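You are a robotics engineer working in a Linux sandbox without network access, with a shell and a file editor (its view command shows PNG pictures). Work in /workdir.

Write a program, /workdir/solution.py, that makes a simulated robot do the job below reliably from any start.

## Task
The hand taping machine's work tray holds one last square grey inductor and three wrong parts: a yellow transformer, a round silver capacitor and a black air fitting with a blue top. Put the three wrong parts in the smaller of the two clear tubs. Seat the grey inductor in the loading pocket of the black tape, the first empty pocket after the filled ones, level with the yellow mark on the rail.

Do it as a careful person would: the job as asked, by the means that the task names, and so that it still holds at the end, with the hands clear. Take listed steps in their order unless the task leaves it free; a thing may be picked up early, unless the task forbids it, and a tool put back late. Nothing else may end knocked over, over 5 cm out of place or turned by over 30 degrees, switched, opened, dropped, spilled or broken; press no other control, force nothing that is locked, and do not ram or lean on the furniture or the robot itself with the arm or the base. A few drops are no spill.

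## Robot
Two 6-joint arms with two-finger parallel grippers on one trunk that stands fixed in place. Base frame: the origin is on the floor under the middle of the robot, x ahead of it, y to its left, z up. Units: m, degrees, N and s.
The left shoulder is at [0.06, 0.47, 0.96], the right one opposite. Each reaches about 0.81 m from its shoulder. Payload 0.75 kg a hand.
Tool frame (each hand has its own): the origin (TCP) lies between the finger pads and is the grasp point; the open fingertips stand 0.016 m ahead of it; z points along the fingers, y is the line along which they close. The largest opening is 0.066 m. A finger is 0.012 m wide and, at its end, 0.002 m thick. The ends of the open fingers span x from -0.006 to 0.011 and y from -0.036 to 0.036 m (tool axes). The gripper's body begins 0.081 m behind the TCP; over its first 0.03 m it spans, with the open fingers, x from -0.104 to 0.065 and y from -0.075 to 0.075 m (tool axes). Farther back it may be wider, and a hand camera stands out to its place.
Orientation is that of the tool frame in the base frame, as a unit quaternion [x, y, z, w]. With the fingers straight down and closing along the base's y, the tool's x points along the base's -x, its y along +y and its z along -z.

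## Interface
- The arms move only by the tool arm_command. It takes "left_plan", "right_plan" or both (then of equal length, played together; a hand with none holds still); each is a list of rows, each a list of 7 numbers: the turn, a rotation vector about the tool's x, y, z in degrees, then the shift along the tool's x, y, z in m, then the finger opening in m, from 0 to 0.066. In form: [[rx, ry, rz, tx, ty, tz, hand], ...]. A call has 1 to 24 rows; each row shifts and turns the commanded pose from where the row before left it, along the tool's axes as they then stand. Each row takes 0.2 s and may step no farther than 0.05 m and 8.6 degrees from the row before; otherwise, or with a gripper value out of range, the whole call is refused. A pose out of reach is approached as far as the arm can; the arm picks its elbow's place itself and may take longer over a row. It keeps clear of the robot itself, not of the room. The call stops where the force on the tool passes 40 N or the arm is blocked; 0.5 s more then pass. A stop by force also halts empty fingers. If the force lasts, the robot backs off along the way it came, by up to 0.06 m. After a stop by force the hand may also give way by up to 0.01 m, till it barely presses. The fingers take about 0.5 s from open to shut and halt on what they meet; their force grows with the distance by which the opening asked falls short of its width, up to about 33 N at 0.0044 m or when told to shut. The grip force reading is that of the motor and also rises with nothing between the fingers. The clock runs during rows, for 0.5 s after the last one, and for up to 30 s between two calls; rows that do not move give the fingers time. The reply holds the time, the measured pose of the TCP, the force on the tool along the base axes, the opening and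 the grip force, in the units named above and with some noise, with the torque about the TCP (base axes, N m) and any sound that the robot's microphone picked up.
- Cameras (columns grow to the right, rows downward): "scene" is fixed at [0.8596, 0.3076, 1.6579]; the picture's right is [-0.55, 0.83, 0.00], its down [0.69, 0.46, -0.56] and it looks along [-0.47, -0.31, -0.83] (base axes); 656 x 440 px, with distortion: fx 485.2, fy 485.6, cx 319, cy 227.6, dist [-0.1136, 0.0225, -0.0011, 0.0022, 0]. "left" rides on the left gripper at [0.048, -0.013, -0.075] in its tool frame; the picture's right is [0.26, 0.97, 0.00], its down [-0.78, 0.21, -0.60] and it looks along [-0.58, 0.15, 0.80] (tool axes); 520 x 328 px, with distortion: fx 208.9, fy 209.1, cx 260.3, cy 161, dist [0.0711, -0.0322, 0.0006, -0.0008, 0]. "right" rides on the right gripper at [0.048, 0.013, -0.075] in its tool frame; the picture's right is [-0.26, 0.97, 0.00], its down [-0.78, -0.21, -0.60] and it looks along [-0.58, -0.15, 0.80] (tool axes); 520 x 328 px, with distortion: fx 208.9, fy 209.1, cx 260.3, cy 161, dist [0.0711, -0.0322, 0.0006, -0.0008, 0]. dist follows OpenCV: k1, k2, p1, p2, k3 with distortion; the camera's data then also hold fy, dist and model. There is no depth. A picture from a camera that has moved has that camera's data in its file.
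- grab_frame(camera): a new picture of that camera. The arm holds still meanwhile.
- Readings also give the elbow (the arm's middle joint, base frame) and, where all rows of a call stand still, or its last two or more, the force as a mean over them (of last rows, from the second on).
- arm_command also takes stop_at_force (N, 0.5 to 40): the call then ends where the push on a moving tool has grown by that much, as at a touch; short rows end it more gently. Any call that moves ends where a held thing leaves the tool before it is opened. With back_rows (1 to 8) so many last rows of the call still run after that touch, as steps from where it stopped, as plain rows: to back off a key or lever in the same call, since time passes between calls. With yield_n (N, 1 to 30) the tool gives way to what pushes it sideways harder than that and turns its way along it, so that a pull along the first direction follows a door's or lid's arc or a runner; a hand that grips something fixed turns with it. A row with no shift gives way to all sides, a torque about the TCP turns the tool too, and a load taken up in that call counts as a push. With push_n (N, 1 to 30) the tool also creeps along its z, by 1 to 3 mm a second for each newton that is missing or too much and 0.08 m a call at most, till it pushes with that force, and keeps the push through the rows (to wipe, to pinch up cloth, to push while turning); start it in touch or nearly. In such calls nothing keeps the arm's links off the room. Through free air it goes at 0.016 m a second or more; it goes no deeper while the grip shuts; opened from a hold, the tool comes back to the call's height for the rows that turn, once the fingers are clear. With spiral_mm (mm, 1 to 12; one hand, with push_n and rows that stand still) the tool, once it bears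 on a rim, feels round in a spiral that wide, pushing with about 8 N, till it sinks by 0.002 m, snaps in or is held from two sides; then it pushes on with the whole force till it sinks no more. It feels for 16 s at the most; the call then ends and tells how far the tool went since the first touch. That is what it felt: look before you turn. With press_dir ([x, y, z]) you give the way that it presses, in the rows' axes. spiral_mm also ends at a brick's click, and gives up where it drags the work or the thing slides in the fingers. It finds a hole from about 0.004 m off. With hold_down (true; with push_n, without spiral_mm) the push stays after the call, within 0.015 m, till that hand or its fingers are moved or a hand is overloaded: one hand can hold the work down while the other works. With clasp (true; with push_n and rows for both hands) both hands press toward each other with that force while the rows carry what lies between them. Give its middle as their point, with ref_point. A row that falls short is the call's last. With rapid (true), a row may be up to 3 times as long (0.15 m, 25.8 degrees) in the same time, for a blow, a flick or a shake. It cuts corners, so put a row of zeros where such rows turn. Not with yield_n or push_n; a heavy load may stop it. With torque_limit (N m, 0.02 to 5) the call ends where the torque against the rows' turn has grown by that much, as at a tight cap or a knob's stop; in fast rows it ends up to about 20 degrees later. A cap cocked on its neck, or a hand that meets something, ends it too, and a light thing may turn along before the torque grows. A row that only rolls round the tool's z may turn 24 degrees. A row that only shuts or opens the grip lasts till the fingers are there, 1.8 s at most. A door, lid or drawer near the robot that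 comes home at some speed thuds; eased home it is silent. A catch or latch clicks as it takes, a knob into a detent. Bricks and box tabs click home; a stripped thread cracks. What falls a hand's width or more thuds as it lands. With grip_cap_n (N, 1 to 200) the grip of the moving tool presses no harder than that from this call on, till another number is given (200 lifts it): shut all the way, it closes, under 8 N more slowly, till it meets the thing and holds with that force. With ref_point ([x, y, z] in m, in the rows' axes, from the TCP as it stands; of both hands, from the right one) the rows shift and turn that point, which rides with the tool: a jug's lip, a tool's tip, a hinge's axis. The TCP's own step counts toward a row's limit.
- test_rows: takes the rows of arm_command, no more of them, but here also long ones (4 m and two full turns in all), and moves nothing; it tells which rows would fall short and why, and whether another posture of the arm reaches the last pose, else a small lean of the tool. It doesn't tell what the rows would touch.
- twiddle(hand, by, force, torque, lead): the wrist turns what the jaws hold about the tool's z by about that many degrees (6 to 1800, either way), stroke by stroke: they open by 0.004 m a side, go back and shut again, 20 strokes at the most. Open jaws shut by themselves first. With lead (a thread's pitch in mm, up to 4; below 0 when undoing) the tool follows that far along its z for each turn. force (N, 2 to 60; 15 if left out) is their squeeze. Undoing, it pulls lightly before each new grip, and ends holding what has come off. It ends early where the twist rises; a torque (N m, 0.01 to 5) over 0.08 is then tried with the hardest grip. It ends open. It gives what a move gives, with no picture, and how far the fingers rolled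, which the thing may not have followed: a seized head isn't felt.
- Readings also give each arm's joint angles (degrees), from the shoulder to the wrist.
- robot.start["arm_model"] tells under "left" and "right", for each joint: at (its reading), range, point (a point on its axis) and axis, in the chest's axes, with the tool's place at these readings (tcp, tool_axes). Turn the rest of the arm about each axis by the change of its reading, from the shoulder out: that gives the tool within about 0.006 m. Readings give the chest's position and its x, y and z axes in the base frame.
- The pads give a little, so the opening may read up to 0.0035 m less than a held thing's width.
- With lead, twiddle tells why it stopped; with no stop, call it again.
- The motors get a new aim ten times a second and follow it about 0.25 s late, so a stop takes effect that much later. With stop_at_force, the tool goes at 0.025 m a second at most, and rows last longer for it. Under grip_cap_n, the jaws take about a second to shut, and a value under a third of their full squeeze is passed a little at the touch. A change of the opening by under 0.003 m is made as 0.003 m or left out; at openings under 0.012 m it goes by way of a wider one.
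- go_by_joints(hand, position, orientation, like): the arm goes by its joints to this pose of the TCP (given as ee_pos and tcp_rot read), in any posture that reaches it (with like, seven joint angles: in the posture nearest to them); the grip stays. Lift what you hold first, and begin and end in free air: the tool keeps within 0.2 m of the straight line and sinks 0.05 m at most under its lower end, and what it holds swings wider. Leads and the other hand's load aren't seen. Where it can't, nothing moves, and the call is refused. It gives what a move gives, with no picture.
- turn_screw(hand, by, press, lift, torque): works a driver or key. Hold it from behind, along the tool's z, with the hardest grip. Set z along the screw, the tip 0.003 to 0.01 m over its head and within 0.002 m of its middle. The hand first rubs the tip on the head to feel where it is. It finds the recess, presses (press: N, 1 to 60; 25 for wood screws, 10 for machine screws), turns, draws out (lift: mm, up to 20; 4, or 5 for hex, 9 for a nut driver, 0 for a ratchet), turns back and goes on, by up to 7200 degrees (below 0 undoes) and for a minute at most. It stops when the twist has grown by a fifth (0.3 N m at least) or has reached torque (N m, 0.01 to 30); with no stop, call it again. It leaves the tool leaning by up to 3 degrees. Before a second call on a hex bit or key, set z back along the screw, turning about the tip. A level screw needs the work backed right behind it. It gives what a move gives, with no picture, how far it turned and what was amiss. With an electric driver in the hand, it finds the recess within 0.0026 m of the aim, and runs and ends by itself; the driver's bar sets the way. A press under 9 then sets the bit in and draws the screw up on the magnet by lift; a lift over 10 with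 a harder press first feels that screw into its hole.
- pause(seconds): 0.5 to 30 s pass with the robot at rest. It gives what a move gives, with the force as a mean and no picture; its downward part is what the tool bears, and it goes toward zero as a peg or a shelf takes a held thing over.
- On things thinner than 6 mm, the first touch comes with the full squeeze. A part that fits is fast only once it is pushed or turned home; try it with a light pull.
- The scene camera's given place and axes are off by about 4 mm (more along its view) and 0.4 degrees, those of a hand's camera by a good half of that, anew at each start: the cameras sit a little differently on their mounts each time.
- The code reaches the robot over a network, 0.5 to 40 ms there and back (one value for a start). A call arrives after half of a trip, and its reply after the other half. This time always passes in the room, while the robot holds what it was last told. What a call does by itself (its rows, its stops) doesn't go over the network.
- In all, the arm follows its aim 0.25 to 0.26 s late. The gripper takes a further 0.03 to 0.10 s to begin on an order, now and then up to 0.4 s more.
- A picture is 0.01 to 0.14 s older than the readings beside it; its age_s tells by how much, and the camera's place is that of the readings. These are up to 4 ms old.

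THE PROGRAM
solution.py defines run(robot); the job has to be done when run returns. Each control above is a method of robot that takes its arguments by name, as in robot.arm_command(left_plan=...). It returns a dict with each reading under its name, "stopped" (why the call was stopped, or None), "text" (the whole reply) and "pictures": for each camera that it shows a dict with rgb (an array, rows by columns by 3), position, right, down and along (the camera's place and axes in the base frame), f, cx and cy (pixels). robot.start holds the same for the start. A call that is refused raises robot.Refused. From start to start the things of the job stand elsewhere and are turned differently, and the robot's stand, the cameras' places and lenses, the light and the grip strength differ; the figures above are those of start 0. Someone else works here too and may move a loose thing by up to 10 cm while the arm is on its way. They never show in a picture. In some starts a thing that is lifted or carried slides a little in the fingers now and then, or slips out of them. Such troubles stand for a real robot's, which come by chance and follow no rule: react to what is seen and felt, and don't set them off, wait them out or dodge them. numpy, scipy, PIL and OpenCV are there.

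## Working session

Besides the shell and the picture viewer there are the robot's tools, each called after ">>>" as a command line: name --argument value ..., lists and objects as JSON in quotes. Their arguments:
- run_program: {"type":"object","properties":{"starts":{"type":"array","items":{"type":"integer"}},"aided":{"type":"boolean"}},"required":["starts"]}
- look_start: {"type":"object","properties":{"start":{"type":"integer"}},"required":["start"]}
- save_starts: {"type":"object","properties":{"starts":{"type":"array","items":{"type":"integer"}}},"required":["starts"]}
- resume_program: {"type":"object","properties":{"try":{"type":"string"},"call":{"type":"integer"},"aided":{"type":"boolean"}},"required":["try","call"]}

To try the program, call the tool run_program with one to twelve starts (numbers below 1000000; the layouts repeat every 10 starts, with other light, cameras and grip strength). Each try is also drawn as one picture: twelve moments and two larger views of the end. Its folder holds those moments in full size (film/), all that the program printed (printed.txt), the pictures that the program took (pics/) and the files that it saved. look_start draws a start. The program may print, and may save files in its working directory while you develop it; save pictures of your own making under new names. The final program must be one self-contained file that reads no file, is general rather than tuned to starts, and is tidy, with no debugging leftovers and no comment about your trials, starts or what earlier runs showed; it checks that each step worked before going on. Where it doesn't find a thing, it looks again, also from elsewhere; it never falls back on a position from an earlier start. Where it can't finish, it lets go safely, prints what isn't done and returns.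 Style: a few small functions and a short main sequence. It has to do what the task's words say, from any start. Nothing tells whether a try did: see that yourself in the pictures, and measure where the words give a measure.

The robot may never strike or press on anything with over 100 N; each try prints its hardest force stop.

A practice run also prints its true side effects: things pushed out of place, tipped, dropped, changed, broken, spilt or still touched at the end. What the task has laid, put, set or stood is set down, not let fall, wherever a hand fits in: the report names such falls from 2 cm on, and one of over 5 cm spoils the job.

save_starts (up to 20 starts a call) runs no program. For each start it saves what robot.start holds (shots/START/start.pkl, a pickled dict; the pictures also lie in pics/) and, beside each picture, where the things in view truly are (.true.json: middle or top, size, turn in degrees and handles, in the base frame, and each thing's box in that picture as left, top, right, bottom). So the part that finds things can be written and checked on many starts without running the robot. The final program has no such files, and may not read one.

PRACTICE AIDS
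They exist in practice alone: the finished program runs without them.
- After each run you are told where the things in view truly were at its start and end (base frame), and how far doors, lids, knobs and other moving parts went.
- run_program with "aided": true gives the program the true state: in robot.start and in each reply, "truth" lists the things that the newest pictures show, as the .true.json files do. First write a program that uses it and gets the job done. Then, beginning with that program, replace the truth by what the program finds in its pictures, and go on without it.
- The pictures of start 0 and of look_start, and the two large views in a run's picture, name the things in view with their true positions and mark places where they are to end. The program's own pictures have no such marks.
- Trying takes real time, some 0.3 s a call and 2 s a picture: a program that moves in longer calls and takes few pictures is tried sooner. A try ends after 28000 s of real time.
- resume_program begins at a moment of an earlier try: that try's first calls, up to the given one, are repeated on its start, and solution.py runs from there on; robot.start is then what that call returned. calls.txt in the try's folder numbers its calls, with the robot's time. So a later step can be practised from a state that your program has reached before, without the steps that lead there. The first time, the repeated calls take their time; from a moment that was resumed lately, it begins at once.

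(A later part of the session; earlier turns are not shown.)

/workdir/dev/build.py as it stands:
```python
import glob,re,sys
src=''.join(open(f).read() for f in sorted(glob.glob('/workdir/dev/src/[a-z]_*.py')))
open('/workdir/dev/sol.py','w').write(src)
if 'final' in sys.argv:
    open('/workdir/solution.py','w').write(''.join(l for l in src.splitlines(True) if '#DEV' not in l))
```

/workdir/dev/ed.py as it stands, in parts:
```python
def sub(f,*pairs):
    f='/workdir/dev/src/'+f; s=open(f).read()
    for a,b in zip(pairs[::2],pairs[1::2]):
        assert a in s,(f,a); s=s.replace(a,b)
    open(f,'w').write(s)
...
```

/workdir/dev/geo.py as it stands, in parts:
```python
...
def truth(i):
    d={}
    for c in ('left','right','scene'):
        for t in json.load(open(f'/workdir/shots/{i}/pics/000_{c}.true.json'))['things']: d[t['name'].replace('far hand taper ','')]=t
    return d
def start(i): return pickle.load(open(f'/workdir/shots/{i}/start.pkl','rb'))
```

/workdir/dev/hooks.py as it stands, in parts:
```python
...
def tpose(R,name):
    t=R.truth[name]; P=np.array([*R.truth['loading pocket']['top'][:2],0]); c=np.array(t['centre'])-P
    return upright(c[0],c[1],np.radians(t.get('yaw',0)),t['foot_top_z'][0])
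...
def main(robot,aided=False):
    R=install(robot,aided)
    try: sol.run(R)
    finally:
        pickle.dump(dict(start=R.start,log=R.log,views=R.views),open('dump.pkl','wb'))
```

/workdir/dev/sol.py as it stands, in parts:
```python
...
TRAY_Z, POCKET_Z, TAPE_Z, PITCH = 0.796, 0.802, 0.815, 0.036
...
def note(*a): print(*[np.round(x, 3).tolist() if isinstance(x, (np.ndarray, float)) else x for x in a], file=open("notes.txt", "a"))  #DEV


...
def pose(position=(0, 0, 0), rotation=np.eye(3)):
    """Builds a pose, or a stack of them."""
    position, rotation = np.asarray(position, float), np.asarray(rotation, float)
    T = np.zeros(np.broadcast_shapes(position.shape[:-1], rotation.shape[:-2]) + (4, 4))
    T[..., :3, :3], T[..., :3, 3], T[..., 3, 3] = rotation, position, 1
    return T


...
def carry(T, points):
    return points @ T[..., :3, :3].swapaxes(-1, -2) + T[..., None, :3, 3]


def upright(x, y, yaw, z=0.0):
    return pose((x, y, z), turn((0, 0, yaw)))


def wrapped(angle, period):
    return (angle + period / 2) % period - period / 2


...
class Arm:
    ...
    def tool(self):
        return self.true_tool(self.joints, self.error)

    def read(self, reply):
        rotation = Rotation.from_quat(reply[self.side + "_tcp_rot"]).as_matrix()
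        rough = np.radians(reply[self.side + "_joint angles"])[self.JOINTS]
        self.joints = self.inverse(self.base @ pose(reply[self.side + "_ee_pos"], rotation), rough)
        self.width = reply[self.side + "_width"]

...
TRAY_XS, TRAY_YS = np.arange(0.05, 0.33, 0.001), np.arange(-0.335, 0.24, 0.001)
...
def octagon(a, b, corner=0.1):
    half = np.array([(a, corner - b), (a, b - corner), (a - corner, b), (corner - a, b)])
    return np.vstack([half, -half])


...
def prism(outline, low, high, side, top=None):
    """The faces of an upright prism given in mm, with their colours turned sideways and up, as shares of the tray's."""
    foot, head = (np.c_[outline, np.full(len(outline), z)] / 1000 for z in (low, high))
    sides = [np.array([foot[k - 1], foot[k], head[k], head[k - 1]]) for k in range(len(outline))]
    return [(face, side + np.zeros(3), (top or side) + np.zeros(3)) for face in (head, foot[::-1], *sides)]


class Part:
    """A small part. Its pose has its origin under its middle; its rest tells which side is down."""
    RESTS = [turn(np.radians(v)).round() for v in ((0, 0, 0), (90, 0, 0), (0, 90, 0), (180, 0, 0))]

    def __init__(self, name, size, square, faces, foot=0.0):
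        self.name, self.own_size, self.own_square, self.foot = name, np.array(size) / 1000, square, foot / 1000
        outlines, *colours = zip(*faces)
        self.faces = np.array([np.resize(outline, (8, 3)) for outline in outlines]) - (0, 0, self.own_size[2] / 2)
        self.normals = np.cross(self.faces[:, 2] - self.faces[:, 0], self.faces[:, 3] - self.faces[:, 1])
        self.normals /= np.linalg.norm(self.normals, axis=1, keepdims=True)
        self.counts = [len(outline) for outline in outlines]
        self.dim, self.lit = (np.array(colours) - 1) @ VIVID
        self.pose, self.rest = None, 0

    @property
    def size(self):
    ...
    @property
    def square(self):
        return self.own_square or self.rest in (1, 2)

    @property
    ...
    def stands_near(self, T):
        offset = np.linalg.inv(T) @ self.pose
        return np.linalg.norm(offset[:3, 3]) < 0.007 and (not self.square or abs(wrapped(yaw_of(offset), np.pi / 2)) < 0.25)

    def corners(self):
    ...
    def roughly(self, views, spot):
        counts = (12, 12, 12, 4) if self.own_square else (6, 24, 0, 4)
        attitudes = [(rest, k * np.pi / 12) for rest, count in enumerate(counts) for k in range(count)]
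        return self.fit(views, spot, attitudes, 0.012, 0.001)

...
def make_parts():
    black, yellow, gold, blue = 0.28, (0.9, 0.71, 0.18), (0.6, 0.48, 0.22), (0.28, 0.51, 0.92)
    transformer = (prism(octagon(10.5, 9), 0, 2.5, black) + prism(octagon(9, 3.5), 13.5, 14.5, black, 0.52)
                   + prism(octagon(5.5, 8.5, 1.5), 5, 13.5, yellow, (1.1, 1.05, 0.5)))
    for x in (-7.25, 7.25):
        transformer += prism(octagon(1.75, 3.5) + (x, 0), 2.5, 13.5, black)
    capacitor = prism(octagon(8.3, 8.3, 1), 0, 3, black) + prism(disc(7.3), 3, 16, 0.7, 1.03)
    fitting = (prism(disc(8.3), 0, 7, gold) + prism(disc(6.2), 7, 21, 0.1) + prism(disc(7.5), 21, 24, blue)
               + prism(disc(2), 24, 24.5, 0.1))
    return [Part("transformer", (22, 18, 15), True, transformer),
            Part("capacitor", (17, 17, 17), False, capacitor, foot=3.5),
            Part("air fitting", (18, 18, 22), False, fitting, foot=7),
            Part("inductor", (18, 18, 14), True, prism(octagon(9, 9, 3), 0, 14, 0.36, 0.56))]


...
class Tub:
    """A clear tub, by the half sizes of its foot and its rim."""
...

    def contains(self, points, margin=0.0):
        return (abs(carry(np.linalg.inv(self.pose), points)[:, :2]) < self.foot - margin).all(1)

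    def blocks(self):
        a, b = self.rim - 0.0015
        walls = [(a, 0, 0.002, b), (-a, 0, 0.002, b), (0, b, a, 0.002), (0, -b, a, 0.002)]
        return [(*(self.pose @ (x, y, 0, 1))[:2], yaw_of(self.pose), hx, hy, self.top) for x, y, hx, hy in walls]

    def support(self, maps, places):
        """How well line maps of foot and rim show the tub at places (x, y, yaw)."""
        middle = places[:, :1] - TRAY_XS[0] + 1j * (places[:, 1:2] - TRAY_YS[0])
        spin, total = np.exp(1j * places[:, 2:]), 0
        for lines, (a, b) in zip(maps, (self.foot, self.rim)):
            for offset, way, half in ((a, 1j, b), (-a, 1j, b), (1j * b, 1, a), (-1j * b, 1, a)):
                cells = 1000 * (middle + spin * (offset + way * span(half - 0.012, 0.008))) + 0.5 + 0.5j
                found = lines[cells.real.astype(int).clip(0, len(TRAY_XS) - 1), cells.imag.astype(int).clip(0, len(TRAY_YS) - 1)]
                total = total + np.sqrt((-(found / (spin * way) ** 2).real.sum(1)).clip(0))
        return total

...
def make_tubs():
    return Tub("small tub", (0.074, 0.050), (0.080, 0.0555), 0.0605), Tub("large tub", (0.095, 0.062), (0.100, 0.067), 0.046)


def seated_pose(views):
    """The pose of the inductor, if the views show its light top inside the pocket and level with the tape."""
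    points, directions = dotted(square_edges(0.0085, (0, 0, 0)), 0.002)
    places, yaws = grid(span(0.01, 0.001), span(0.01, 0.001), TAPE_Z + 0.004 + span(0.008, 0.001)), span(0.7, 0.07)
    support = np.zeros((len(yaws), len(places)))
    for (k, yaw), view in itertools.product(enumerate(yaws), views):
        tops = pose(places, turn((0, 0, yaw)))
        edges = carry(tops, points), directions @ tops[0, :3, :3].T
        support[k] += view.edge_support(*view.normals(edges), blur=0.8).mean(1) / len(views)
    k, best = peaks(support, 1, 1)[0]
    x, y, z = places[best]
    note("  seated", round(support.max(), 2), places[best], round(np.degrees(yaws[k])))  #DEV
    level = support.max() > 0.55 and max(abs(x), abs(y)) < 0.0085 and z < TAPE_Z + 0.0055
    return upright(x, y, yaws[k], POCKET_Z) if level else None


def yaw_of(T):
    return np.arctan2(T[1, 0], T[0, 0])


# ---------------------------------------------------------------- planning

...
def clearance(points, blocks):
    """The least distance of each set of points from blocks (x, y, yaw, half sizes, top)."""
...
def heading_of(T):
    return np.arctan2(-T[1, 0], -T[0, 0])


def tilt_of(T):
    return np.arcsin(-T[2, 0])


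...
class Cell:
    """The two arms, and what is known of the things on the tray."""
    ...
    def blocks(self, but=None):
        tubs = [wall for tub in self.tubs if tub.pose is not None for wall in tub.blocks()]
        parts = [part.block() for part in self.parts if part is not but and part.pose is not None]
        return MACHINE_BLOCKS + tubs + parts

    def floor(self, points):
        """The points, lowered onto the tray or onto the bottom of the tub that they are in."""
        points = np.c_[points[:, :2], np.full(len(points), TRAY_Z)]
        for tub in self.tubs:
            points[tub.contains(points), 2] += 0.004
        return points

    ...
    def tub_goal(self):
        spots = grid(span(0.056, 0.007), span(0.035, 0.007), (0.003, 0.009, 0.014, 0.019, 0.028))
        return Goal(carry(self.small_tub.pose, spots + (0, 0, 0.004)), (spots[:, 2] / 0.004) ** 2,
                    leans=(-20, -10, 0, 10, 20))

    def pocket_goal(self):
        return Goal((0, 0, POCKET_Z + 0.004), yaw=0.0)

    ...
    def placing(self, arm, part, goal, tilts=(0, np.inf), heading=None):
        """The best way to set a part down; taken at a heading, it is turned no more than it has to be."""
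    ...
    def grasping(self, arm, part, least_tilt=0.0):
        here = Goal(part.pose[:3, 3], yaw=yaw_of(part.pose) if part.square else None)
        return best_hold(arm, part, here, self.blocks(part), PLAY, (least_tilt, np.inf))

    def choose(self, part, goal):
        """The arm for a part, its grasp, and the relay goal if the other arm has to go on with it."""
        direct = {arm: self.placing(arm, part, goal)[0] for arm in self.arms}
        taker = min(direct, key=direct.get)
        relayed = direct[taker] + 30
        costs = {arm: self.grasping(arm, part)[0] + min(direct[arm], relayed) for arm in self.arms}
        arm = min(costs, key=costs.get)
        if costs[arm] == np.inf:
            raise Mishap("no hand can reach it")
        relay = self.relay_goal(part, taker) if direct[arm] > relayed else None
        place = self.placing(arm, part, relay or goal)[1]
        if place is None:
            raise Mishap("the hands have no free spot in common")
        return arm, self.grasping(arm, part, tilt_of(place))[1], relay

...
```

```bash
cd /workdir/dev; cat v1.py; cat x1.py; cat off.py; cat w4.py | head -40; grep -h -B0 -A8 "^pick.*capacitor" ../runs/01[0-4]_start*/notes.txt | grep -E "pick|gripped|see cap|STOPPED|MISHAP" | tr '\n' '~' | sed 's/~  / /g' | tr '~' '\n' | cut -c1-220
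```

```text
import pickle,sys,numpy as np
np.set_printoptions(precision=1,suppress=True,linewidth=220)
run,a,b=sys.argv[1],int(sys.argv[2]),int(sys.argv[3])
D=pickle.load(open(f'/workdir/runs/{run}/dump.pkl','rb'))
for i,(n,k,r) in enumerate(D['log'],1):
    if a<=i<=b:
        s='left' if 'left_plan' in k else 'right' if 'right_plan' in k else k.get('camera')
        if n=='grab_frame':
            t={x['name'].replace('far hand taper ',''):x for x in r.get('truth',[])}
            print(i,'pic',s,{m[:6]:(np.array(t[m]['centre'])*1e3).round().tolist() for m in ('reject tub',) if m in t});continue
        print(i,s[0],len(k[s+'_plan']),'pos',np.array(r[s+'_ee_pos'])*1e3,'F',np.array(r[s+'_ft_force']),'q',np.array(r[s+'_joint angles']),'w%.1f'%(r[s+'_width']*1e3),'STOP' if r['stopped'] else '')
from w4 import *
np.set_printoptions(precision=1,suppress=True,linewidth=200)
rows=[]
for run in sys.argv[2:]:
    D=load(run); name=[n for n in NAMES if n.startswith(sys.argv[1])][0]
    for v in D['views'][10:]:
        c=centre(v['truth'],name)
        if np.linalg.norm(c-v['tool'][:3,3])<.035:
            w=mk(v); im=crop(w,w.tool[:3,3]+.008*w.tool[:3,2],.04,200)[0]
            cv2.putText(im,'%s c%d %s w%.1f'%(run[9:],v['call'],v['side'][0],v['width']*1e3),(2,12),0,.42,(0,0,255),1); rows.append(im)
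            print(run,v['call'],v['side'],'w%.1f'%(v['width']*1e3),'part',c*1e3,v['truth'][name].get('tilt'),'inhand',(v['tool'][:3,:3].T@(c-v['tool'][:3,3]))*1e3)
while len(rows)%7: rows.append(rows[0]*0)
cv2.imwrite('/tmp/a.png',np.vstack([np.hstack(rows[i:i+7]) for i in range(0,len(rows),7)]))
"""offline helpers: views with truth"""
import pickle, numpy as np, cv2, sol, glob
from sol import *
RUNS=sorted(r.split('/')[-2] for r in glob.glob('/workdir/runs/*/dump.pkl') if int(r.split('/')[-2][:3])>=6)
def load(run): return pickle.load(open(f'/workdir/runs/{run}/dump.pkl','rb'))
def mk(v):
    w=View(v['pic']); w.pose=v['pose']; w.tool=v['tool']; w.width=v['width']; w.truth=v['truth']; w.side=v['side']; w.call=v['call']
    cam=np.linalg.inv(v['tool'])@v['pose']
    for b in finger_bodies(v['width']): w.cover(w.free,b,3,camera=cam)
    return w
def tp(T,name):
    t=T[name]; P=np.array([*T['loading pocket']['top'][:2],0]); c=np.array(t['centre'])-P
    return upright(c[0],c[1],np.radians(t.get('yaw',0)),t['foot_top_z'][0])
def img(w): return np.ascontiguousarray(w.rgb.clip(0,255).astype(np.uint8)[...,::-1])
from off import *
import sys
NAMES=('transformer','capacitor','air fitting','inductor')
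def centre(T,n): return np.array(T[n]['centre'])-np.array([*T['loading pocket']['top'][:2],0])
def crop(w,c,half=.02,size=116):
    p=w.project(c); d=np.linalg.norm(c-w.pose[:3,3]); s=half*w.focal[0]/((c-w.pose[:3,3])@w.pose[:3,2])/(size/2)
    M=np.array([[s,0,p[0]-s*(size-1)/2],[0,s,p[1]-s*(size-1)/2]])
    return cv2.warpAffine(img(w),M,(size,size),flags=cv2.INTER_CUBIC|cv2.WARP_INVERSE_MAP),M
if __name__=='__main__':
  rows={(n,k):[] for n in NAMES for k in (0,1)}
  for run in RUNS:
    V=[mk(v) for v in load(run)['views']]
    for n in NAMES:
        c=centre(V[7].truth,n)
        ok=[w for w in V[:8] if w.at(cv2.erode(w.free,np.ones((9,9))),w.project(c[None]))[0]]
        w=min(ok,key=lambda w:np.linalg.norm(c-w.pose[:3,3])); rows[n,0].append(crop(w,c)[0])
        w=min([w for w in V[8:] if w.width>.028],key=lambda w:abs(np.linalg.norm(centre(w.truth,n)-w.tool[:3,3])-.04)+(np.linalg.norm(centre(w.truth,n)-c)>.003)*.02); rows[n,1].append(crop(w,centre(w.truth,n))[0])
  cv2.imwrite('/tmp/a.png',np.vstack([np.hstack(r) for r in rows.values()]))
pick right capacitor h38 t7 l0 r0.526 see cap r0 s1.10 [0.072, -0.263] 49 err(0.0,0.0,3) see cap r0 s1.17 [0.073, -0.263] 43 err(0.5,0.0,-3) gripped 15.3 see cap r0 s1.05 [0.079, -0.209] 49 err(-1.0,0.0,4)
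pick right capacitor h45 t7 l0 r0.568 see cap r0 s1.10 [0.079, -0.209] 47 err(-1.0,-0.5,2) see cap r0 s1.01 [0.08, -0.209] 47 err(-0.5,0.0,2) gripped 15.3
pick right capacitor h45 t10 l0 r0.558 see cap r0 s1.06 [0.081, -0.207] 41 err(-0.5,0.0,-3) see cap r0 s1.05 [0.081, -0.206] 43 err(-0.5,0.5,-1) gripped 15.3 see cap r0 s1.04 [0.078, -0.205] 49 err(-0.5,0.0,4)
pick right capacitor h53 t7 l0 r0.570 see cap r0 s1.17 [0.078, -0.206] 41 err(0.0,-1.0,-4) see cap r0 s1.02 [0.079, -0.205] 41 err(0.5,0.0,-4) gripped 15.3 see cap r0 s1.06 [0.082, -0.207] 47 err(-0.5,0.0,2)
pick right capacitor h53 t10 l0 r0.559 see cap r0 s1.11 [0.082, -0.207] 45 err(0.0,0.0,0) see cap r0 s1.00 [0.082, -0.206] 49 err(0.0,0.5,4) gripped 15.6 see cap r0 s1.04 [0.082, -0.207] 49 err(-1.0,0.5,3)
pick right capacitor h53 t10 l0 r0.559 see cap r0 s1.12 [0.082, -0.207] 45 err(-1.0,0.5,-1) see cap r0 s0.99 [0.083, -0.207] 45 err(-0.5,0.5,-1) gripped 15.6 see cap r0 s1.09 [0.079, -0.205] 45 err(-0.5,0.0,1)
pick right capacitor h53 t7 l0 r0.571 see cap r0 s1.18 [0.079, -0.205] 41 err(-0.5,0.0,-3) see cap r0 s1.01 [0.079, -0.204] 41 err(0.0,0.5,-3) gripped 15.6 see cap r0 s1.05 [0.082, -0.207] 49 err(0.0,0.0,1)
pick right capacitor h53 t10 l0 r0.560 see cap r0 s1.11 [0.082, -0.207] 49 err(0.0,0.0,1) see cap r0 s1.02 [0.082, -0.206] 49 err(0.0,1.0,1) gripped 15.6 see cap r0 s1.08 [0.076, -0.209] 47 err(-1.0,0.0,0)
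pick right capacitor h45 t7 l0 r0.566 see cap r0 s1.18 [0.077, -0.209] 39 err(-0.5,0.0,-8) see cap r0 s1.07 [0.077, -0.208] 50 err(-0.5,0.5,3) gripped 15.3 see cap r0 s1.09 [0.078, -0.207] 45 err(-0.5,0.0,0)
pick right capacitor h45 t7 l0 r0.568 see cap r0 s1.19 [0.078, -0.207] 40 err(-0.5,0.0,-5) see cap r0 s1.04 [0.078, -0.206] 42 err(0.0,0.5,-3) gripped 15.3
pick right capacitor h45 t7 l0 r0.568 see cap r0 s1.14 [0.081, -0.209] 40 err(0.5,-0.5,-5) see cap r0 s1.08 [0.081, -0.209] 38 err(0.5,-0.5,-7) gripped 15.3
pick right capacitor h53 t7 l0 r0.570 see cap r0 s1.14 [0.079, -0.207] 41 err(0.0,-1.0,-4) see cap r0 s1.00 [0.08, -0.206] 45 err(0.5,0.0,0) gripped 15.6 see cap r0 s1.07 [0.078, -0.209] 49 err(-0.5,0.0,2)
pick right capacitor h45 t7 l0 r0.567 see cap r0 s1.15 [0.078, -0.209] 45 err(-0.5,0.0,-2) see cap r0 s1.04 [0.078, -0.208] 43 err(0.0,0.5,-4) gripped 15.6 see cap r0 s1.08 [0.079, -0.208] 49 err(-0.5,0.5,3)
pick right capacitor h45 t7 l0 r0.568 see cap r0 s1.16 [0.079, -0.208] 41 err(0.0,0.5,-5) see cap r0 s1.02 [0.079, -0.208] 45 err(0.0,0.5,-1) gripped 15.6 see cap r0 s1.03 [0.08, -0.209] 45 err(0.0,0.0,0)
pick right capacitor h45 t7 l0 r0.569 see cap r0 s1.14 [0.08, -0.209] 39 err(0.0,0.0,-6) see cap r0 s1.05 [0.08, -0.208] 45 err(0.0,0.5,0) gripped 15.3 see cap r0 s1.07 [0.078, -0.206] 45 err(0.0,0.0,0)
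pick right capacitor h53 t7 l0 r0.570 see cap r0 s1.18 [0.078, -0.206] 45 err(0.0,0.0,0) see cap r0 s1.00 [0.079, -0.205] 47 err(0.5,0.5,2) gripped 15.6 see cap r0 s1.05 [0.079, -0.209] 49 err(-1.0,0.5,2)
pick right capacitor h45 t23 l-0 r0.534 see cap r0 s0.95 [0.131, -0.221] 52 err(-1.0,0.0,0) see cap r0 s0.86 [0.131, -0.22] 56 err(-1.0,0.5,4) gripped 15.4 see cap r1 s0.98 [0.076, -0.149] 131 err(-4.0,-33.5,-13)
pick right capacitor h34 t20 l0 r0.559 see cap r1 s0.93 [0.075, -0.148] 133 err(-5.0,-32.0,-11) see cap r1 s0.89 [0.075, -0.148] 129 err(-5.0,-32.0,-15) gripped 16.8 see cap r1 s0.92 [0.096, -0.147] 137 err(15.5,-31.0,-7
pick right capacitor h47 t23 l-0 r0.559 see cap r1 s0.89 [0.096, -0.147] 131 err(15.5,-31.0,-13) see cap r1 s0.84 [0.095, -0.147] 133 err(15.0,-31.5,-11) gripped 16.8
pick left capacitor h-45 t13 l-0 r0.553 see cap r3 s0.87 [0.078, -0.108] 59 err(-6.5,4.5,5)
pick left capacitor h-45 t13 l-0 r0.546 see cap r3 s0.83 [0.078, -0.109] 62 err(-6.0,4.0,8) see cap r3 s0.84 [0.077, -0.112] 56 err(-6.0,4.0,3) gripped 19.8
pick right capacitor h45 t23 l0 r0.557 see cap r3 s0.77 [0.079, -0.148] 20 err(-1.0,-32.5,-32)
pick right capacitor h23 t23 l-0 r0.557 see cap r3 s0.76 [0.078, -0.145] 22 err(-2.5,-29.5,-30) see cap r3 s0.82 [0.075, -0.145] 24 err(-5.5,-29.5,-28) gripped 16.9
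pick right capacitor h45 t23 l-0 r0.483 see cap r0 s0.89 [0.084, -0.26] 18 err(0.5,0.0,-0) see cap r0 s0.85 [0.084, -0.26] 14 err(0.5,0.0,-4) gripped 15.4 see cap r0 s0.88 [0.303, 0.1] 70 err(225.5,220.5,17)
pick left capacitor h0 t30 l0 r0.570 see cap r0 s0.20 [0.302, 0.091] 94 err(224.5,212.0,41) see cap r3 s0.49 [0.286, -0.22] 33 err(209.0,-99.0,-20) see cap r0 s1.09 [0.078, -0.12] 56 err(0.5,0.5,3)
pick left capacitor h-37 t23 l0 r0.514 see cap r0 s1.16 [0.077, -0.12] 54 err(0.0,0.5,1) see cap r0 s1.21 [0.078, -0.121] 48 err(1.0,0.0,-5) gripped 15.4 see cap r3 s0.81 [0.05, -0.158] 32 err(-31.5,49.5,-8)
pick right capacitor h0 t13 l0 r0.566 see cap r0 s0.93 [0.14, -0.241] 32 err(0.0,2.0,-2) see cap r0 s0.90 [0.14, -0.241] 32 err(-0.5,1.5,-2) gripped 18.1 see cap r1 s0.51 [0.297, 0.091] 176 err(216.5,250.5,14)
pick right capacitor h38 t10 l0 r0.567 see cap r0 s1.05 [0.079, -0.161] 73 err(-1.0,-1.0,1) see cap r0 s1.04 [0.079, -0.161] 77 err(-1.0,-1.5,5) gripped 19.2 see cap r1 s0.53 [0.297, 0.088] 174 err(215.0,250.0,11)
pick right capacitor h38 t10 l0 r0.567 see cap r0 s0.99 [0.081, -0.162] 76 err(-1.0,0.0,3) see cap r0 s1.06 [0.081, -0.162] 76 err(-1.0,-0.5,3) gripped 18.5 see cap r1 s0.52 [0.297, 0.087] 178 err(215.0,250.5,15)
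pick right capacitor h38 t10 l0 r0.567 see cap r0 s1.01 [0.081, -0.164] 75 err(-1.0,0.0,2) see cap r0 s1.04 [0.081, -0.164] 73 err(-1.0,0.0,0) gripped 18.9 see cap r1 s0.54 [0.297, 0.087] 176 err(214.5,247.5,15)
pick right capacitor h38 t10 l0 r0.568 see cap r0 s1.05 [0.081, -0.161] 73 err(-1.0,0.0,2) see cap r0 s1.00 [0.081, -0.161] 71 err(-1.0,-0.5,0) gripped 17.0 see cap r1 s0.53 [0.297, 0.087] 178 err(217.5,246.5,29)
pick right capacitor h38 t10 l0 r0.566 see cap r0 s1.07 [0.079, -0.16] 60 err(0.0,-0.5,1) see cap r0 s1.07 [0.079, -0.161] 64 err(-0.5,-1.5,5) gripped 17.8 see cap r1 s0.53 [0.296, 0.085] 174 err(214.5,247.5,-44)
pick right capacitor h38 t10 l0 r0.566 see cap r0 s1.09 [0.08, -0.163] 39 err(-1.0,0.0,1) see cap r0 s1.08 [0.08, -0.163] 39 err(-1.0,0.0,1) gripped 15.5 see cap r1 s0.53 [0.297, 0.085] 176 err(216.5,247.5,-41)
pick right capacitor h38 t10 l0 r0.565 see cap r0 s1.10 [0.08, -0.163] 34 err(0.0,0.0,-3) see cap r0 s1.09 [0.08, -0.163] 34 err(0.0,0.0,-3) gripped 15.5
pick right capacitor h8 t33 l0 r0.457 see cap r0 s1.10 [0.074, -0.263] 45 err(1.5,-0.5,-1) see cap r0 s1.12 [0.074, -0.263] 41 err(1.5,-0.5,-5) gripped 19.5
pick right capacitor h45 t30 l-0 r0.511 see cap r0 s0.95 [0.131, -0.221] 52 err(-1.0,0.0,0) see cap r0 s0.91 [0.132, -0.22] 56 err(-0.5,0.5,4) gripped 15.4
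pick left capacitor h0 t33 l0 r0.576 see cap r0 s0.06 [0.293, 0.07] 3 err(60.0,268.0,-28 LYING) see cap r0 s0.58 [0.306, 0.092] 45 err(72.5,290.0,14 LYING) see cap r1 s0.28 [0.156, -0.048] -127 err(-77.0,150.0,22 LYING)
pick right capacitor h8 t33 l0 r0.474 see cap r0 s0.16 [0.071, -0.246] 8 err(-91.5,-5.0,-16) see cap r0 s1.00 [0.163, -0.24] 24 err(0.5,0.5,-0)
pick right capacitor h83 t33 l0 r0.562 see cap r0 s0.93 [0.163, -0.243] 24 err(0.5,-2.0,-0) see cap r0 s0.96 [0.163, -0.242] 26 err(0.5,-1.5,2) gripped 15.4
pick right capacitor h8 t33 l0 r0.500 see cap r0 s1.03 [0.137, -0.245] 34 err(-3.5,-2.0,0) see cap r0 s0.96 [0.138, -0.243] 32 err(-2.5,-0.5,-2) gripped 15.5
pick right capacitor h38 t13 l0 r0.505 see cap r0 s1.22 [0.072, -0.214] 28 err(0.0,1.0,5) see cap r0 s1.25 [0.073, -0.214] 20 err(0.5,0.5,-3) gripped 15.6
pick right capacitor h30 t33 l0 r0.502 see cap r0 s1.14 [0.132, -0.22] 54 err(0.0,1.0,2) see cap r0 s1.16 [0.132, -0.22] 54 err(0.0,1.0,2) gripped 15.4
pick right capacitor h38 t26 l-0 r0.459 see cap r0 s0.98 [0.079, -0.206] 11 err(1.0,2.0,-1) see cap r0 s0.97 [0.079, -0.206] 11 err(1.0,2.0,-1) gripped 15.7
pick right capacitor h38 t30 l-0 r0.486 see cap r3 s0.73 [0.07, -0.153] -8 err(-130.0,28.5,10)
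pick right capacitor h0 t30 l0 r0.517 see cap r3 s0.73 [0.069, -0.145] 4 err(-131.0,37.0,22)
pick right capacitor h105 t30 l0 r0.538 see cap r3 s0.79 [0.079, -0.156] -17 err(-121.5,25.5,1)
pick right capacitor h23 t30 l0 r0.494 see cap r3 s0.71 [0.07, -0.149] -7 err(-130.5,33.0,11)
pick right capacitor h0 t30 l0 r0.521 see cap r3 s0.73 [0.069, -0.143] 1 err(-131.0,38.5,19) see cap r3 s0.80 [0.069, -0.143] -8 err(-131.0,39.0,10) gripped 21.1
pick right capacitor h15 t26 l0 r0.457 see cap r0 s1.01 [0.132, -0.298] 11 err(0.5,-0.5,-1) see cap r0 s0.98 [0.132, -0.298] 11 err(0.5,-0.5,-1) gripped 15.3
pick right capacitor h45 t26 l0 r0.501 see cap r0 s0.85 [0.1, -0.181] -4 err(0.0,2.0,2) see cap r0 s0.80 [0.1, -0.181] -4 err(0.0,2.0,2) gripped 18.8
pick right capacitor h8 t36 l0 r0.477 see cap r0 s1.07 [0.079, -0.239] 15 err(2.0,0.0,-5) see cap r0 s1.11 [0.079, -0.238] 17 err(1.5,0.5,-3) gripped 15.4
pick right capacitor h15 t26 l0 r0.514 see cap r0 s0.97 [0.14, -0.244] 34 err(-0.5,-1.5,0) see cap r0 s0.91 [0.14, -0.243] 30 err(-0.5,-0.5,-4) gripped 15.5
pick right capacitor h15 t30 l-0 r0.551 see cap r0 s1.11 [0.076, -0.098] 47 err(0.5,-1.5,-1) see cap r0 s1.13 [0.076, -0.098] 47 err(1.0,-1.0,-1) gripped 17.3
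pick right capacitor h0 t36 l0 r0.463 see cap r0 s0.94 [0.073, -0.262] 45 err(1.0,0.5,-1) see cap r0 s0.96 [0.074, -0.262] 45 err(2.0,0.5,-1) gripped 18.3
STOPPED stopped in row 3 (right hand): the held thing left the tool; the commanded pose is now the [0.07, -0.263, 0.835] 0.0
MISHAP the fingers are empty
pick right capacitor h4 t36 l0 r0.538 see cap r1 s0.94 [0.149, -0.222] -66 err(-1.0,0.5,0 LYING) see cap r1 s0.88 [0.149, -0.223] -59 err(-1.0,0.0,7 LYING) gripped 15.2
pick right capacitor h-7 t43 l0 r0.484 see cap r0 s0.93 [0.082, -0.259] 21 err(-1.0,0.5,3) see cap r0 s1.04 [0.082, -0.259] 18 err(-1.0,0.5,0) gripped 17.0
pick right capacitor h68 t36 l0 r0.504 see cap r0 s0.84 [0.132, -0.219] 52 err(-0.5,1.5,0) see cap r0 s1.00 [0.132, -0.22] 54 err(0.0,1.0,2) gripped 15.4
pick right capacitor h8 t33 l0 r0.461 see cap r0 s0.03 [0.066, -0.196] 6 err(-64.0,82.5,-14) see cap r1 s0.30 [0.073, -0.027] 95 err(-57.5,252.0,-15) see cap r0 s1.00 [0.131, -0.279] 21 err(1.0,0.0,1)
pick right capacitor h0 t33 l0 r0.456 see cap r0 s0.98 [0.131, -0.278] 21 err(0.5,0.5,1) see cap r0 s0.91 [0.131, -0.278] 17 err(0.5,0.5,-3) gripped 17.1
pick right capacitor h-15 t43 l0 r0.508 see cap r0 s1.09 [0.14, -0.244] 32 err(-0.5,-1.0,-3) see cap r0 s1.09 [0.14, -0.244] 32 err(-0.5,-1.0,-3)
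MISHAP the fingers are empty
pick right capacitor h23 t40 l0 r0.476 see cap r0 s1.05 [0.161, -0.269] 75 err(1.0,0.0,-3) see cap r0 s1.08 [0.161, -0.269] 80 err(1.0,0.0,2) gripped 16.8
```

```bash
cd /workdir/dev; cat ed.py; cat u6.py; cat x11.py; awk 'length>120 && !/#DEV/ {print FILENAME": "FNR": "length}' src/*.py; python3 -m pyflakes sol.py 2>&1 | head; cat lay.py | head -30
```

```text
def sub(f,*pairs):
    f='/workdir/dev/src/'+f; s=open(f).read()
    for a,b in zip(pairs[::2],pairs[1::2]):
        assert a in s,(f,a); s=s.replace(a,b)
    open(f,'w').write(s)
def between(f,a,b,new):
    f='/workdir/dev/src/'+f; s=open(f).read(); i=s.index(a); j=len(s) if b is None else s.index(b,i+1)
    open(f,'w').write(s[:i]+new+s[j:])
from sol import *
import geo,hooks,time,sol
class Fk:
    Refused=Exception
    def __init__(s,st): s.start=st
for i in range(10):
    st=geo.start(i); T=geo.truth(i); R=Fk(st); R.truth=T; P=T['loading pocket']['top']
    sol.locate_machine=lambda v: upright(P[0],P[1],0)
    c=Cell(R); c.small_tub.pose=hooks.tpose(R,'reject tub'); c.large_tub.pose=hooks.tpose(R,'inductor feed tub')
    for p in c.parts: p.pose=hooks.tpose(R,p.name)
    t=time.time(); out=[]
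    for p in c.parts:
        for leg in range(3):
            g0=c.pocket_goal() if p.name=='inductor' else c.tub_goal()
            arm,G,g=c.choose(p,g0); tilt=tilt_of(G); l,Q,spot=c.placing(arm,p,g,(tilt,tilt),heading_of(G))
            p.pose=upright(*spot[:2],yaw_of(Q),c.floor(spot[None])[0,2])
            out.append(f"{p.name[:3]} {arm.side[0]} {describe(arm,G)[:-10]}>{g.name[0]} {l:.0f} {describe(arm,Q)[:-7]} g{(spot[2]-p.pose[2,3])*1e3:.0f}")
            if g is g0: break
    print(i,' | '.join(out),f'{time.time()-t:.0f}s')
from w4 import *
import w7,pickle,multiprocessing as mp,time
def work(key):
    V=[mk(v) for v in S[key]]; T=V[-1].truth; c=w7.C(); c.small_tub.pose=tp(T,'reject tub'); c.large_tub.pose=tp(T,'inductor feed tub'); out=[]; t=time.time()
    for p in c.parts: p.pose=tp(T,p.name)
    def TRUTH(p,P):
        e=np.linalg.norm((P[:3,3]-centre(T,p.name))[:2])*1e3; return 'e%.0f'%e+('L' if T[p.name].get('tilt',0)>20 else '')+('!!' if e>5 else '')
    sol.note=lambda *a: out.append(' '.join(x for x in a[1:] if isinstance(x,str))); sol.TRUTH=TRUTH
    ok=c.find_parts(V,[p for p in c.parts if c.in_small_tub(p)],c.small_tub) if len(V)==3 else c.find_parts(V,c.parts)
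    return '%s.%d %s %s %.0fs'%(key[0].replace('start',''),key[1],'' if ok else 'MISS','|'.join(out)[:200].replace(' s','/').replace(' r',''),time.time()-t)
S=pickle.load(open('/tmp/sets.pkl','rb'))
if __name__=='__main__':
    keys=[k for k in S if k[0]>'011' and (k[1]==0 or len(S[k])==3 or k==('011_start13',4))]+[k for k in S if k[0][:3]=='008']
    if len(sys.argv)>1: keys=[k for k in keys if k[0]>=sys.argv[1]]
    with mp.Pool(2) as pool: print('\n'.join(pool.map(work,keys,1)))
src/c_things.py: 106: 124
src/c_things.py: 234: 129
src/c_things.py: 263: 125
python3.13: No module named pyflakes
from geo import *
for i in range(10):
    t=truth(i); P=np.array(t['loading pocket']['top'])
    print(i,'P',P[:2],*[f"{k[:6]} ({v['centre'][0]:.3f},{v['centre'][1]:.3f}|{v.get('yaw',0):.0f})" for k,v in sorted(t.items()) if 'centre' in v and 'button' not in k])
```

```bash
cd /workdir/dev; cp -r src src_014; cat > /tmp/e1.py <<'EOF'
from ed import *
sub('a_core.py',
'''def wrapped(angle, period):''','''def yaw_of(T):
    return np.arctan2(T[1, 0], T[0, 0])


def wrapped(angle, period):''')
sub('c_things.py',
'''    return upright(x, y, yaws[k], POCKET_Z) if level else None


def yaw_of(T):
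    return np.arctan2(T[1, 0], T[0, 0])
''','''    return upright(x, y, yaws[k], POCKET_Z) if level else None
''',
'''    """A small part. Its pose has its origin under its middle; its rest tells which side is down."""
''','''    """A small part. Its pose has its origin under its middle; its rest tells which side is down.

    Its turns tell, for each rest, over how many degrees of yaw it has to be looked for.
    """
''',
'''    def __init__(self, name, size, square, faces, foot=0.0):
        self.name, self.own_size, self.own_square, self.foot = name, np.array(size) / 1000, square, foot / 1000
''','''    def __init__(self, name, size, faces, turns, foot=0.0, square=True):
        self.name, self.own_size, self.turns = name, np.array(size) / 1000, turns
        self.foot, self.own_square = foot / 1000, square
''',
'''        self.pose, self.rest = None, 0
''','''        self.pose, self.rest = None, 0
        self.in_hand = self.taken_at = None
''',
'''    def square(self):
''','''    def square(self):
        """Whether the fingers have to be turned to its sides."""
''',
'''        return np.linalg.norm(offset[:3, 3]) < 0.007 and (not self.square or abs(wrapped(yaw_of(offset), np.pi / 2)) < 0.25)
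''','''        turned = self.square and abs(wrapped(yaw_of(offset), np.pi / 2)) > 0.25
        return np.linalg.norm(offset[:3, 3]) < 0.007 and not turned
''',
'''        counts = (12, 12, 12, 4) if self.own_square else (6, 24, 0, 4)
        attitudes = [(rest, k * np.pi / 12) for rest, count in enumerate(counts) for k in range(count)]
''','''        attitudes = [(rest, np.radians(yaw)) for rest, end in enumerate(self.turns) for yaw in range(0, end, 15)]
''',
'''    return [Part("transformer", (22, 18, 15), True, transformer),
            Part("capacitor", (17, 17, 17), False, capacitor, foot=3.5),
            Part("air fitting", (18, 18, 22), False, fitting, foot=7),
            Part("inductor", (18, 18, 14), True, prism(octagon(9, 9, 3), 0, 14, 0.36, 0.56))]
''','''    inductor = prism(octagon(9, 9, 3), 0, 14, 0.36, 0.56)
    box, can = (180, 180, 180, 60), (90, 360, 0, 60)
    return [Part("transformer", (22, 18, 15), transformer, box),
            Part("capacitor", (17, 17, 17), capacitor, can, foot=3.5),
            Part("air fitting", (18, 18, 22), fitting, can, foot=7, square=False),
            Part("inductor", (18, 18, 14), inductor, box)]
''',
'''    def contains(self, points, margin=0.0):
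        return (abs(carry(np.linalg.inv(self.pose), points)[:, :2]) < self.foot - margin).all(1)
''','''    def contains(self, points):
        return (abs(carry(np.linalg.inv(self.pose), points)[:, :2]) < self.foot).all(1)
''',
'''                found = lines[cells.real.astype(int).clip(0, len(TRAY_XS) - 1), cells.imag.astype(int).clip(0, len(TRAY_YS) - 1)]
''','''                found = lines[cells.real.astype(int).clip(0, len(TRAY_XS) - 1),
                              cells.imag.astype(int).clip(0, len(TRAY_YS) - 1)]
''',
'''    return Tub("small tub", (0.074, 0.050), (0.080, 0.0555), 0.0605), Tub("large tub", (0.095, 0.062), (0.100, 0.067), 0.046)
''','''    return (Tub("small tub", (0.074, 0.050), (0.080, 0.0555), 0.0605),
            Tub("large tub", (0.095, 0.062), (0.100, 0.067), 0.046))
''')
EOF
python3 - <<'EOF'
import sys; sys.path.insert(0,'/workdir/dev'); exec(open('/tmp/e1.py').read())
EOF
python3 build.py
cat > u6.py <<'EOF'
"""offline planner check on true and on shuffled layouts"""
from sol import *
import geo,hooks,time,sol,sys,multiprocessing as mp
class Fk:
    Refused=Exception
    def __init__(s,st): s.start=st
def work(i):
    rng=np.random.default_rng(i)
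    st=geo.start(i%10); T=geo.truth(i%10); R=Fk(st); R.truth=T; P=np.array(T['loading pocket']['top'])
    if i>=10: P=np.array([rng.uniform(.39,.45),rng.uniform(.06,.16)])
    sol.locate_machine=lambda v: upright(P[0],P[1],0)
    c=Cell(R); c.small_tub.pose=hooks.tpose(R,'reject tub'); c.large_tub.pose=hooks.tpose(R,'inductor feed tub')
    for p in c.parts: p.pose=hooks.tpose(R,p.name)
    if i>=10:
        for p in c.parts[:3]:
            old=p.pose
            for _ in range(50):
                d=rng.uniform(-.07,.07,2); p.pose=upright(*(old[:2,3]+d),rng.uniform(0,7),old[2,3]); q=p.pose[:3,3]
                if q[0]>.072 and -.31<q[1]<.19 and clearance(q[None,None],c.blocks(p))[0]>.025 and not any(t.contains(q[None])[0] for t in c.tubs): break
            else: p.pose=old
    t=time.time(); out=[]
    for p in c.parts:
        for leg in range(3):
            g0=c.pocket_goal() if p.name=='inductor' else c.tub_goal()
            try: arm,G,g=c.choose(p,g0)
            except Mishap as m: out.append(f'!!!{p.name[:3]} {p.pose[:2,3].round(3)} {m}'); break
            gl=c.grasping(arm,p,tilt_of(G))[0]
            tilt=tilt_of(G); l,Q,spot=c.placing(arm,p,g or g0,(tilt,tilt),heading_of(G))
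            p.pose=upright(*spot[:2],yaw_of(p.pose)+heading_of(Q)-heading_of(G),c.floor(spot[None])[0,2])
            out.append(f"{p.name[:3]} {arm.side[0]} {gl:.0f} t{np.degrees(tilt):.0f}>{'R' if g else ''}{l:.0f} t{np.degrees(tilt_of(Q)):.0f} g{(spot[2]-p.pose[2,3])*1e3:.0f}")
            if g is None: break
    return f'{i} {P[:2].round(2)} '+'|'.join(out)
if __name__=='__main__':
    with mp.Pool(2) as pool: print('\n'.join(pool.map(work,range(int(sys.argv[1]),int(sys.argv[2])),1)))
EOF
time python3 u6.py 0 40
```

```text
0 [0.39 0.16] tra r 2 t30>18 t30 g9|cap r 9 t36>17 t40 g3|air l 2 t23>R1 t23 g2|air r 0 t23>23 t26 g9|ind l 8 t26>6 t26 g10
1 [0.39 0.16] tra r 4 t40>41 t40 g14|cap r 6 t43>39 t46 g9|air l 1 t30>47 t40 g19|ind l 11 t26>6 t26 g10
2 [0.39 0.11] tra r 3 t26>2 t26 g3|cap r 0 t10>6 t10 g3|air l 2 t33>R3 t33 g2|air r 2 t33>8 t33 g3|ind l 11 t26>6 t26 g10
3 [0.39 0.16] tra r 2 t33>48 t36 g19|cap r 4 t36>47 t43 g14|air l 1 t23>R1 t23 g2|air r 2 t33>48 t33 g19|ind l 11 t26>6 t26 g10
4 [0.39 0.11] tra r 2 t26>6 t26 g3|cap r 2 t33>10 t33 g9|air l 3 t36>R4 t36 g2|air r 6 t43>14 t43 g3|ind l 11 t26>6 t26 g10
5 [0.39 0.11] tra r 2 t30>3 t30 g3|cap r 1 t30>6 t30 g3|air l 1 t30>R4 t33 g2|air r 0 t13>8 t13 g3|ind l 11 t26>6 t26 g10
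6 [0.39 0.11] tra r 8 t33>13 t33 g3|cap r 4 t40>23 t40 g14|air l 1 t13>R3 t20 g2|air r 1 t26>25 t26 g14|ind l 11 t36>12 t30 g10
7 [0.39 0.16] tra r 2 t30>12 t30 g3|cap r 4 t36>20 t43 g9|air l 1 t23>R1 t23 g2|air r 1 t26>21 t26 g9|ind l 11 t26>6 t26 g10
8 [0.44 0.06] tra r 2 t33>10 t33 g3|cap r 9 t43>23 t43 g9|air l 30 t40>R6 t40 g2|air r 1 t30>22 t30 g14|ind l 18 t49>25 t40 g10
9 [0.39 0.11] tra r 1 t26>13 t33 g3|cap r 2 t23>27 t36 g9|air l 1 t26>R1 t26 g2|air r 0 t20>21 t20 g9|ind l 11 t36>12 t30 g10
10 [0.45 0.08] tra r 4 t36>21 t36 g9|cap r 8 t46>29 t46 g9|!!!air [0.234 0.079] no hand can reach it|ind l 12 t43>17 t30 g10
11 [0.4  0.11] tra r 6 t36>14 t33 g3|cap r 8 t46>26 t46 g3|air l 4 t23>R3 t26 g2|air r 1 t26>21 t26 g14|ind l 11 t36>12 t30 g10
12 [0.41 0.15] tra r 1 t30>14 t30 g9|cap r 2 t26>18 t26 g9|air l 3 t13>R4 t20 g2|air r 0 t20>19 t20 g3|ind l 11 t26>6 t26 g10
13 [0.44 0.15] !!!tra [ 0.134 -0.274] no hand can reach it|!!!cap [ 0.078 -0.177] no hand can reach it|air l 7 t26>R4 t30 g2|air r 7 t46>80 t46 g28|ind l 11 t40>14 t30 g10
14 [0.44 0.1 ] tra r 8 t30>25 t30 g9|cap r 1 t26>25 t26 g9|air l 5 t43>R11 t43 g2|air r 1 t30>31 t30 g14|ind l 11 t40>14 t30 g10
15 [0.43 0.14] tra r 8 t40>24 t40 g9|cap r 1 t30>32 t33 g14|air l 3 t36>R4 t36 g2|air r 7 t46>32 t46 g14|ind l 11 t36>12 t30 g10
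16 [0.42 0.1 ] tra r 6 t43>30 t43 g9|cap r 2 t33>39 t33 g19|air l 1 t20>R5 t26 g2|air r 4 t40>35 t40 g14|ind l 11 t40>14 t30 g10
17 [0.44 0.08] tra r 2 t30>8 t30 g3|cap r 1 t26>19 t30 g3|!!!air [0.233 0.066] no hand can reach it|ind l 13 t46>21 t33 g10
18 [0.41 0.13] tra r 4 t40>25 t43 g14|cap r 9 t43>36 t33 g14|air l 5 t30>R2 t30 g2|air r 1 t30>27 t30 g14|ind l 11 t36>12 t30 g10
19 [0.42 0.15] tra r 4 t40>64 t46 g19|cap r 5 t43>68 t46 g28|air l 1 t20>R2 t23 g2|air r 3 t36>68 t36 g28|ind l 11 t36>12 t30 g10
20 [0.41 0.11] tra r 2 t30>8 t30 g3|cap r 3 t33>12 t36 g3|air l 3 t36>R5 t36 g2|air r 0 t10>17 t10 g3|ind l 9 t30>7 t26 g10
21 [0.44 0.12] tra r 4 t40>52 t43 g19|cap r 3 t36>54 t46 g19|air l 9 t26>R4 t30 g2|air r 3 t36>49 t36 g19|ind l 12 t43>17 t30 g10
22 [0.41 0.08] tra r 0 t23>3 t26 g3|cap r 1 t10>8 t10 g3|air l 3 t36>R11 t36 g2|air r 2 t33>8 t33 g3|ind l 11 t36>12 t30 g10
23 [0.43 0.12] tra r 3 t36>76 t40 g28|cap r 3 t36>66 t49 g19|air l 1 t20>R4 t23 g2|air r 4 t40>62 t40 g28|ind l 11 t40>14 t30 g10
24 [0.41 0.1 ] tra r 1 t26>8 t26 g3|cap r 2 t33>19 t36 g9|air l 1 t26>R8 t36 g2|air r 1 t30>20 t30 g9|ind l 11 t36>12 t30 g10
25 [0.4  0.06] tra r 1 t23>1 t23 g3|cap r 1 t23>4 t23 g3|air l 0 t20>R5 t20 g2|air r 5 t36>11 t33 g3|ind l 11 t40>14 t30 g10
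26 [0.42 0.08] tra r 3 t33>19 t36 g9|cap r 2 t33>35 t40 g9|air l 2 t30>R4 t33 g2|air r 7 t46>29 t46 g14|ind l 12 t40>14 t30 g10
27 [0.43 0.09] tra r 1 t23>9 t30 g3|cap r 2 t30>18 t30 g3|air l 4 t40>R9 t40 g2|air r 3 t36>15 t36 g9|ind l 12 t40>14 t30 g10
28 [0.44 0.15] tra r 4 t40>76 t43 g28|cap r 4 t40>69 t43 g28|air l 2 t30>R4 t30 g2|air r 5 t43>71 t43 g28|ind l 11 t40>14 t30 g10
29 [0.39 0.11] tra r 1 t26>14 t33 g9|cap r 3 t36>26 t43 g14|air l 1 t13>R3 t20 g2|air r 0 t20>23 t20 g9|ind l 11 t36>12 t30 g10
30 [0.4 0.1] tra r 1 t30>7 t30 g3|cap r 4 t40>10 t43 g3|air l 1 t30>R6 t36 g2|air r 0 t10>16 t10 g3|ind l 9 t30>7 t26 g10
31 [0.44 0.07] tra r 2 t33>19 t40 g9|cap r 2 t20>37 t30 g14|air l 3 t36>R7 t36 g2|air r 1 t26>33 t26 g14|ind l 20 t46>23 t30 g10
32 [0.4  0.12] tra r 1 t26>3 t26 g3|cap r 8 t40>11 t40 g3|air l 2 t33>R3 t33 g2|air r 0 t13>7 t13 g3|ind l 11 t26>6 t26 g10
33 [0.42 0.12] tra r 5 t40>41 t40 g19|cap r 1 t30>49 t30 g19|air l 1 t16>R4 t23 g2|air r 5 t43>44 t43 g19|ind l 11 t36>12 t30 g10
34 [0.39 0.15] tra r 2 t33>13 t33 g9|cap r 10 t46>25 t50 g9|air l 1 t23>R2 t23 g2|air r 1 t30>20 t30 g9|ind l 11 t26>6 t26 g10
35 [0.41 0.11] tra r 7 t30>5 t30 g3|cap r 1 t30>9 t33 g3|air l 2 t33>R5 t36 g2|air r 0 t23>16 t23 g9|ind l 11 t36>12 t30 g10
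36 [0.4 0.1] tra r 2 t33>16 t33 g9|cap r 3 t36>26 t43 g14|air l 4 t30>R3 t30 g2|air r 5 t43>23 t43 g9|ind l 11 t36>12 t30 g10
37 [0.43 0.13] tra r 15 t40>20 t36 g9|cap r 3 t36>30 t40 g14|air l 3 t36>R5 t36 g2|air r 7 t46>26 t46 g9|ind l 11 t36>12 t30 g10
38 [0.42 0.08] tra r 1 t30>8 t30 g3|cap r 1 t30>22 t33 g9|air l 2 t16>R6 t23 g2|air r 3 t36>18 t36 g9|ind l 12 t40>14 t30 g10
39 [0.42 0.11] tra r 4 t40>36 t46 g14|cap r 3 t36>41 t36 g19|air l 4 t30>R2 t30 g2|air r 7 t46>45 t46 g14|ind l 11 t36>12 t30 g10
real	6m17.959s
user	11m29.603s
sys	0m19.374s
```

```bash
cd /workdir/dev; python3 - <<'EOF'
import sys; sys.path.insert(0,'/workdir/dev')
from ed import *
sub('e_job.py','(0.003, 0.009, 0.014, 0.019, 0.028))','(0.003, 0.009, 0.014, 0.019, 0.028, 0.04))',
'"no hand can reach it"','"the hands cannot reach it or its goal"')
EOF
python3 build.py
cat > faults.py <<'EOF'
"""dev-only: injected faults, to exercise the recovery paths"""
import sol, numpy as np
from sol import *
def install(drop, rim):
    state=dict(drop=drop,rim=rim)
    low=Cell.lower
    def lower(cell,arm,part,place,tol):
        if part.name in state['drop']:
            state['drop']=[n for n in state['drop'] if n!=part.name]
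            note('FAULT drop',part.name,arm.tool[:3,3])
            arm.robot.arm_command(**{arm.side+'_plan':[[0]*6+[0.035]]*3})
        if part.name=='inductor' and state['rim']>0:
            state['rim']-=1; note('FAULT rim'); place=pose((0,0.013,0))@place
        return low(cell,arm,part,place,tol)
    Cell.lower=lower
EOF
cat > /workdir/solution.py <<'EOF'
import sys; sys.path.insert(0,'/workdir/dev')
import hooks, faults
def run(robot):
    faults.install(['air fitting','inductor'],2)
    hooks.main(robot)
EOF
```

```text
(no output)
```

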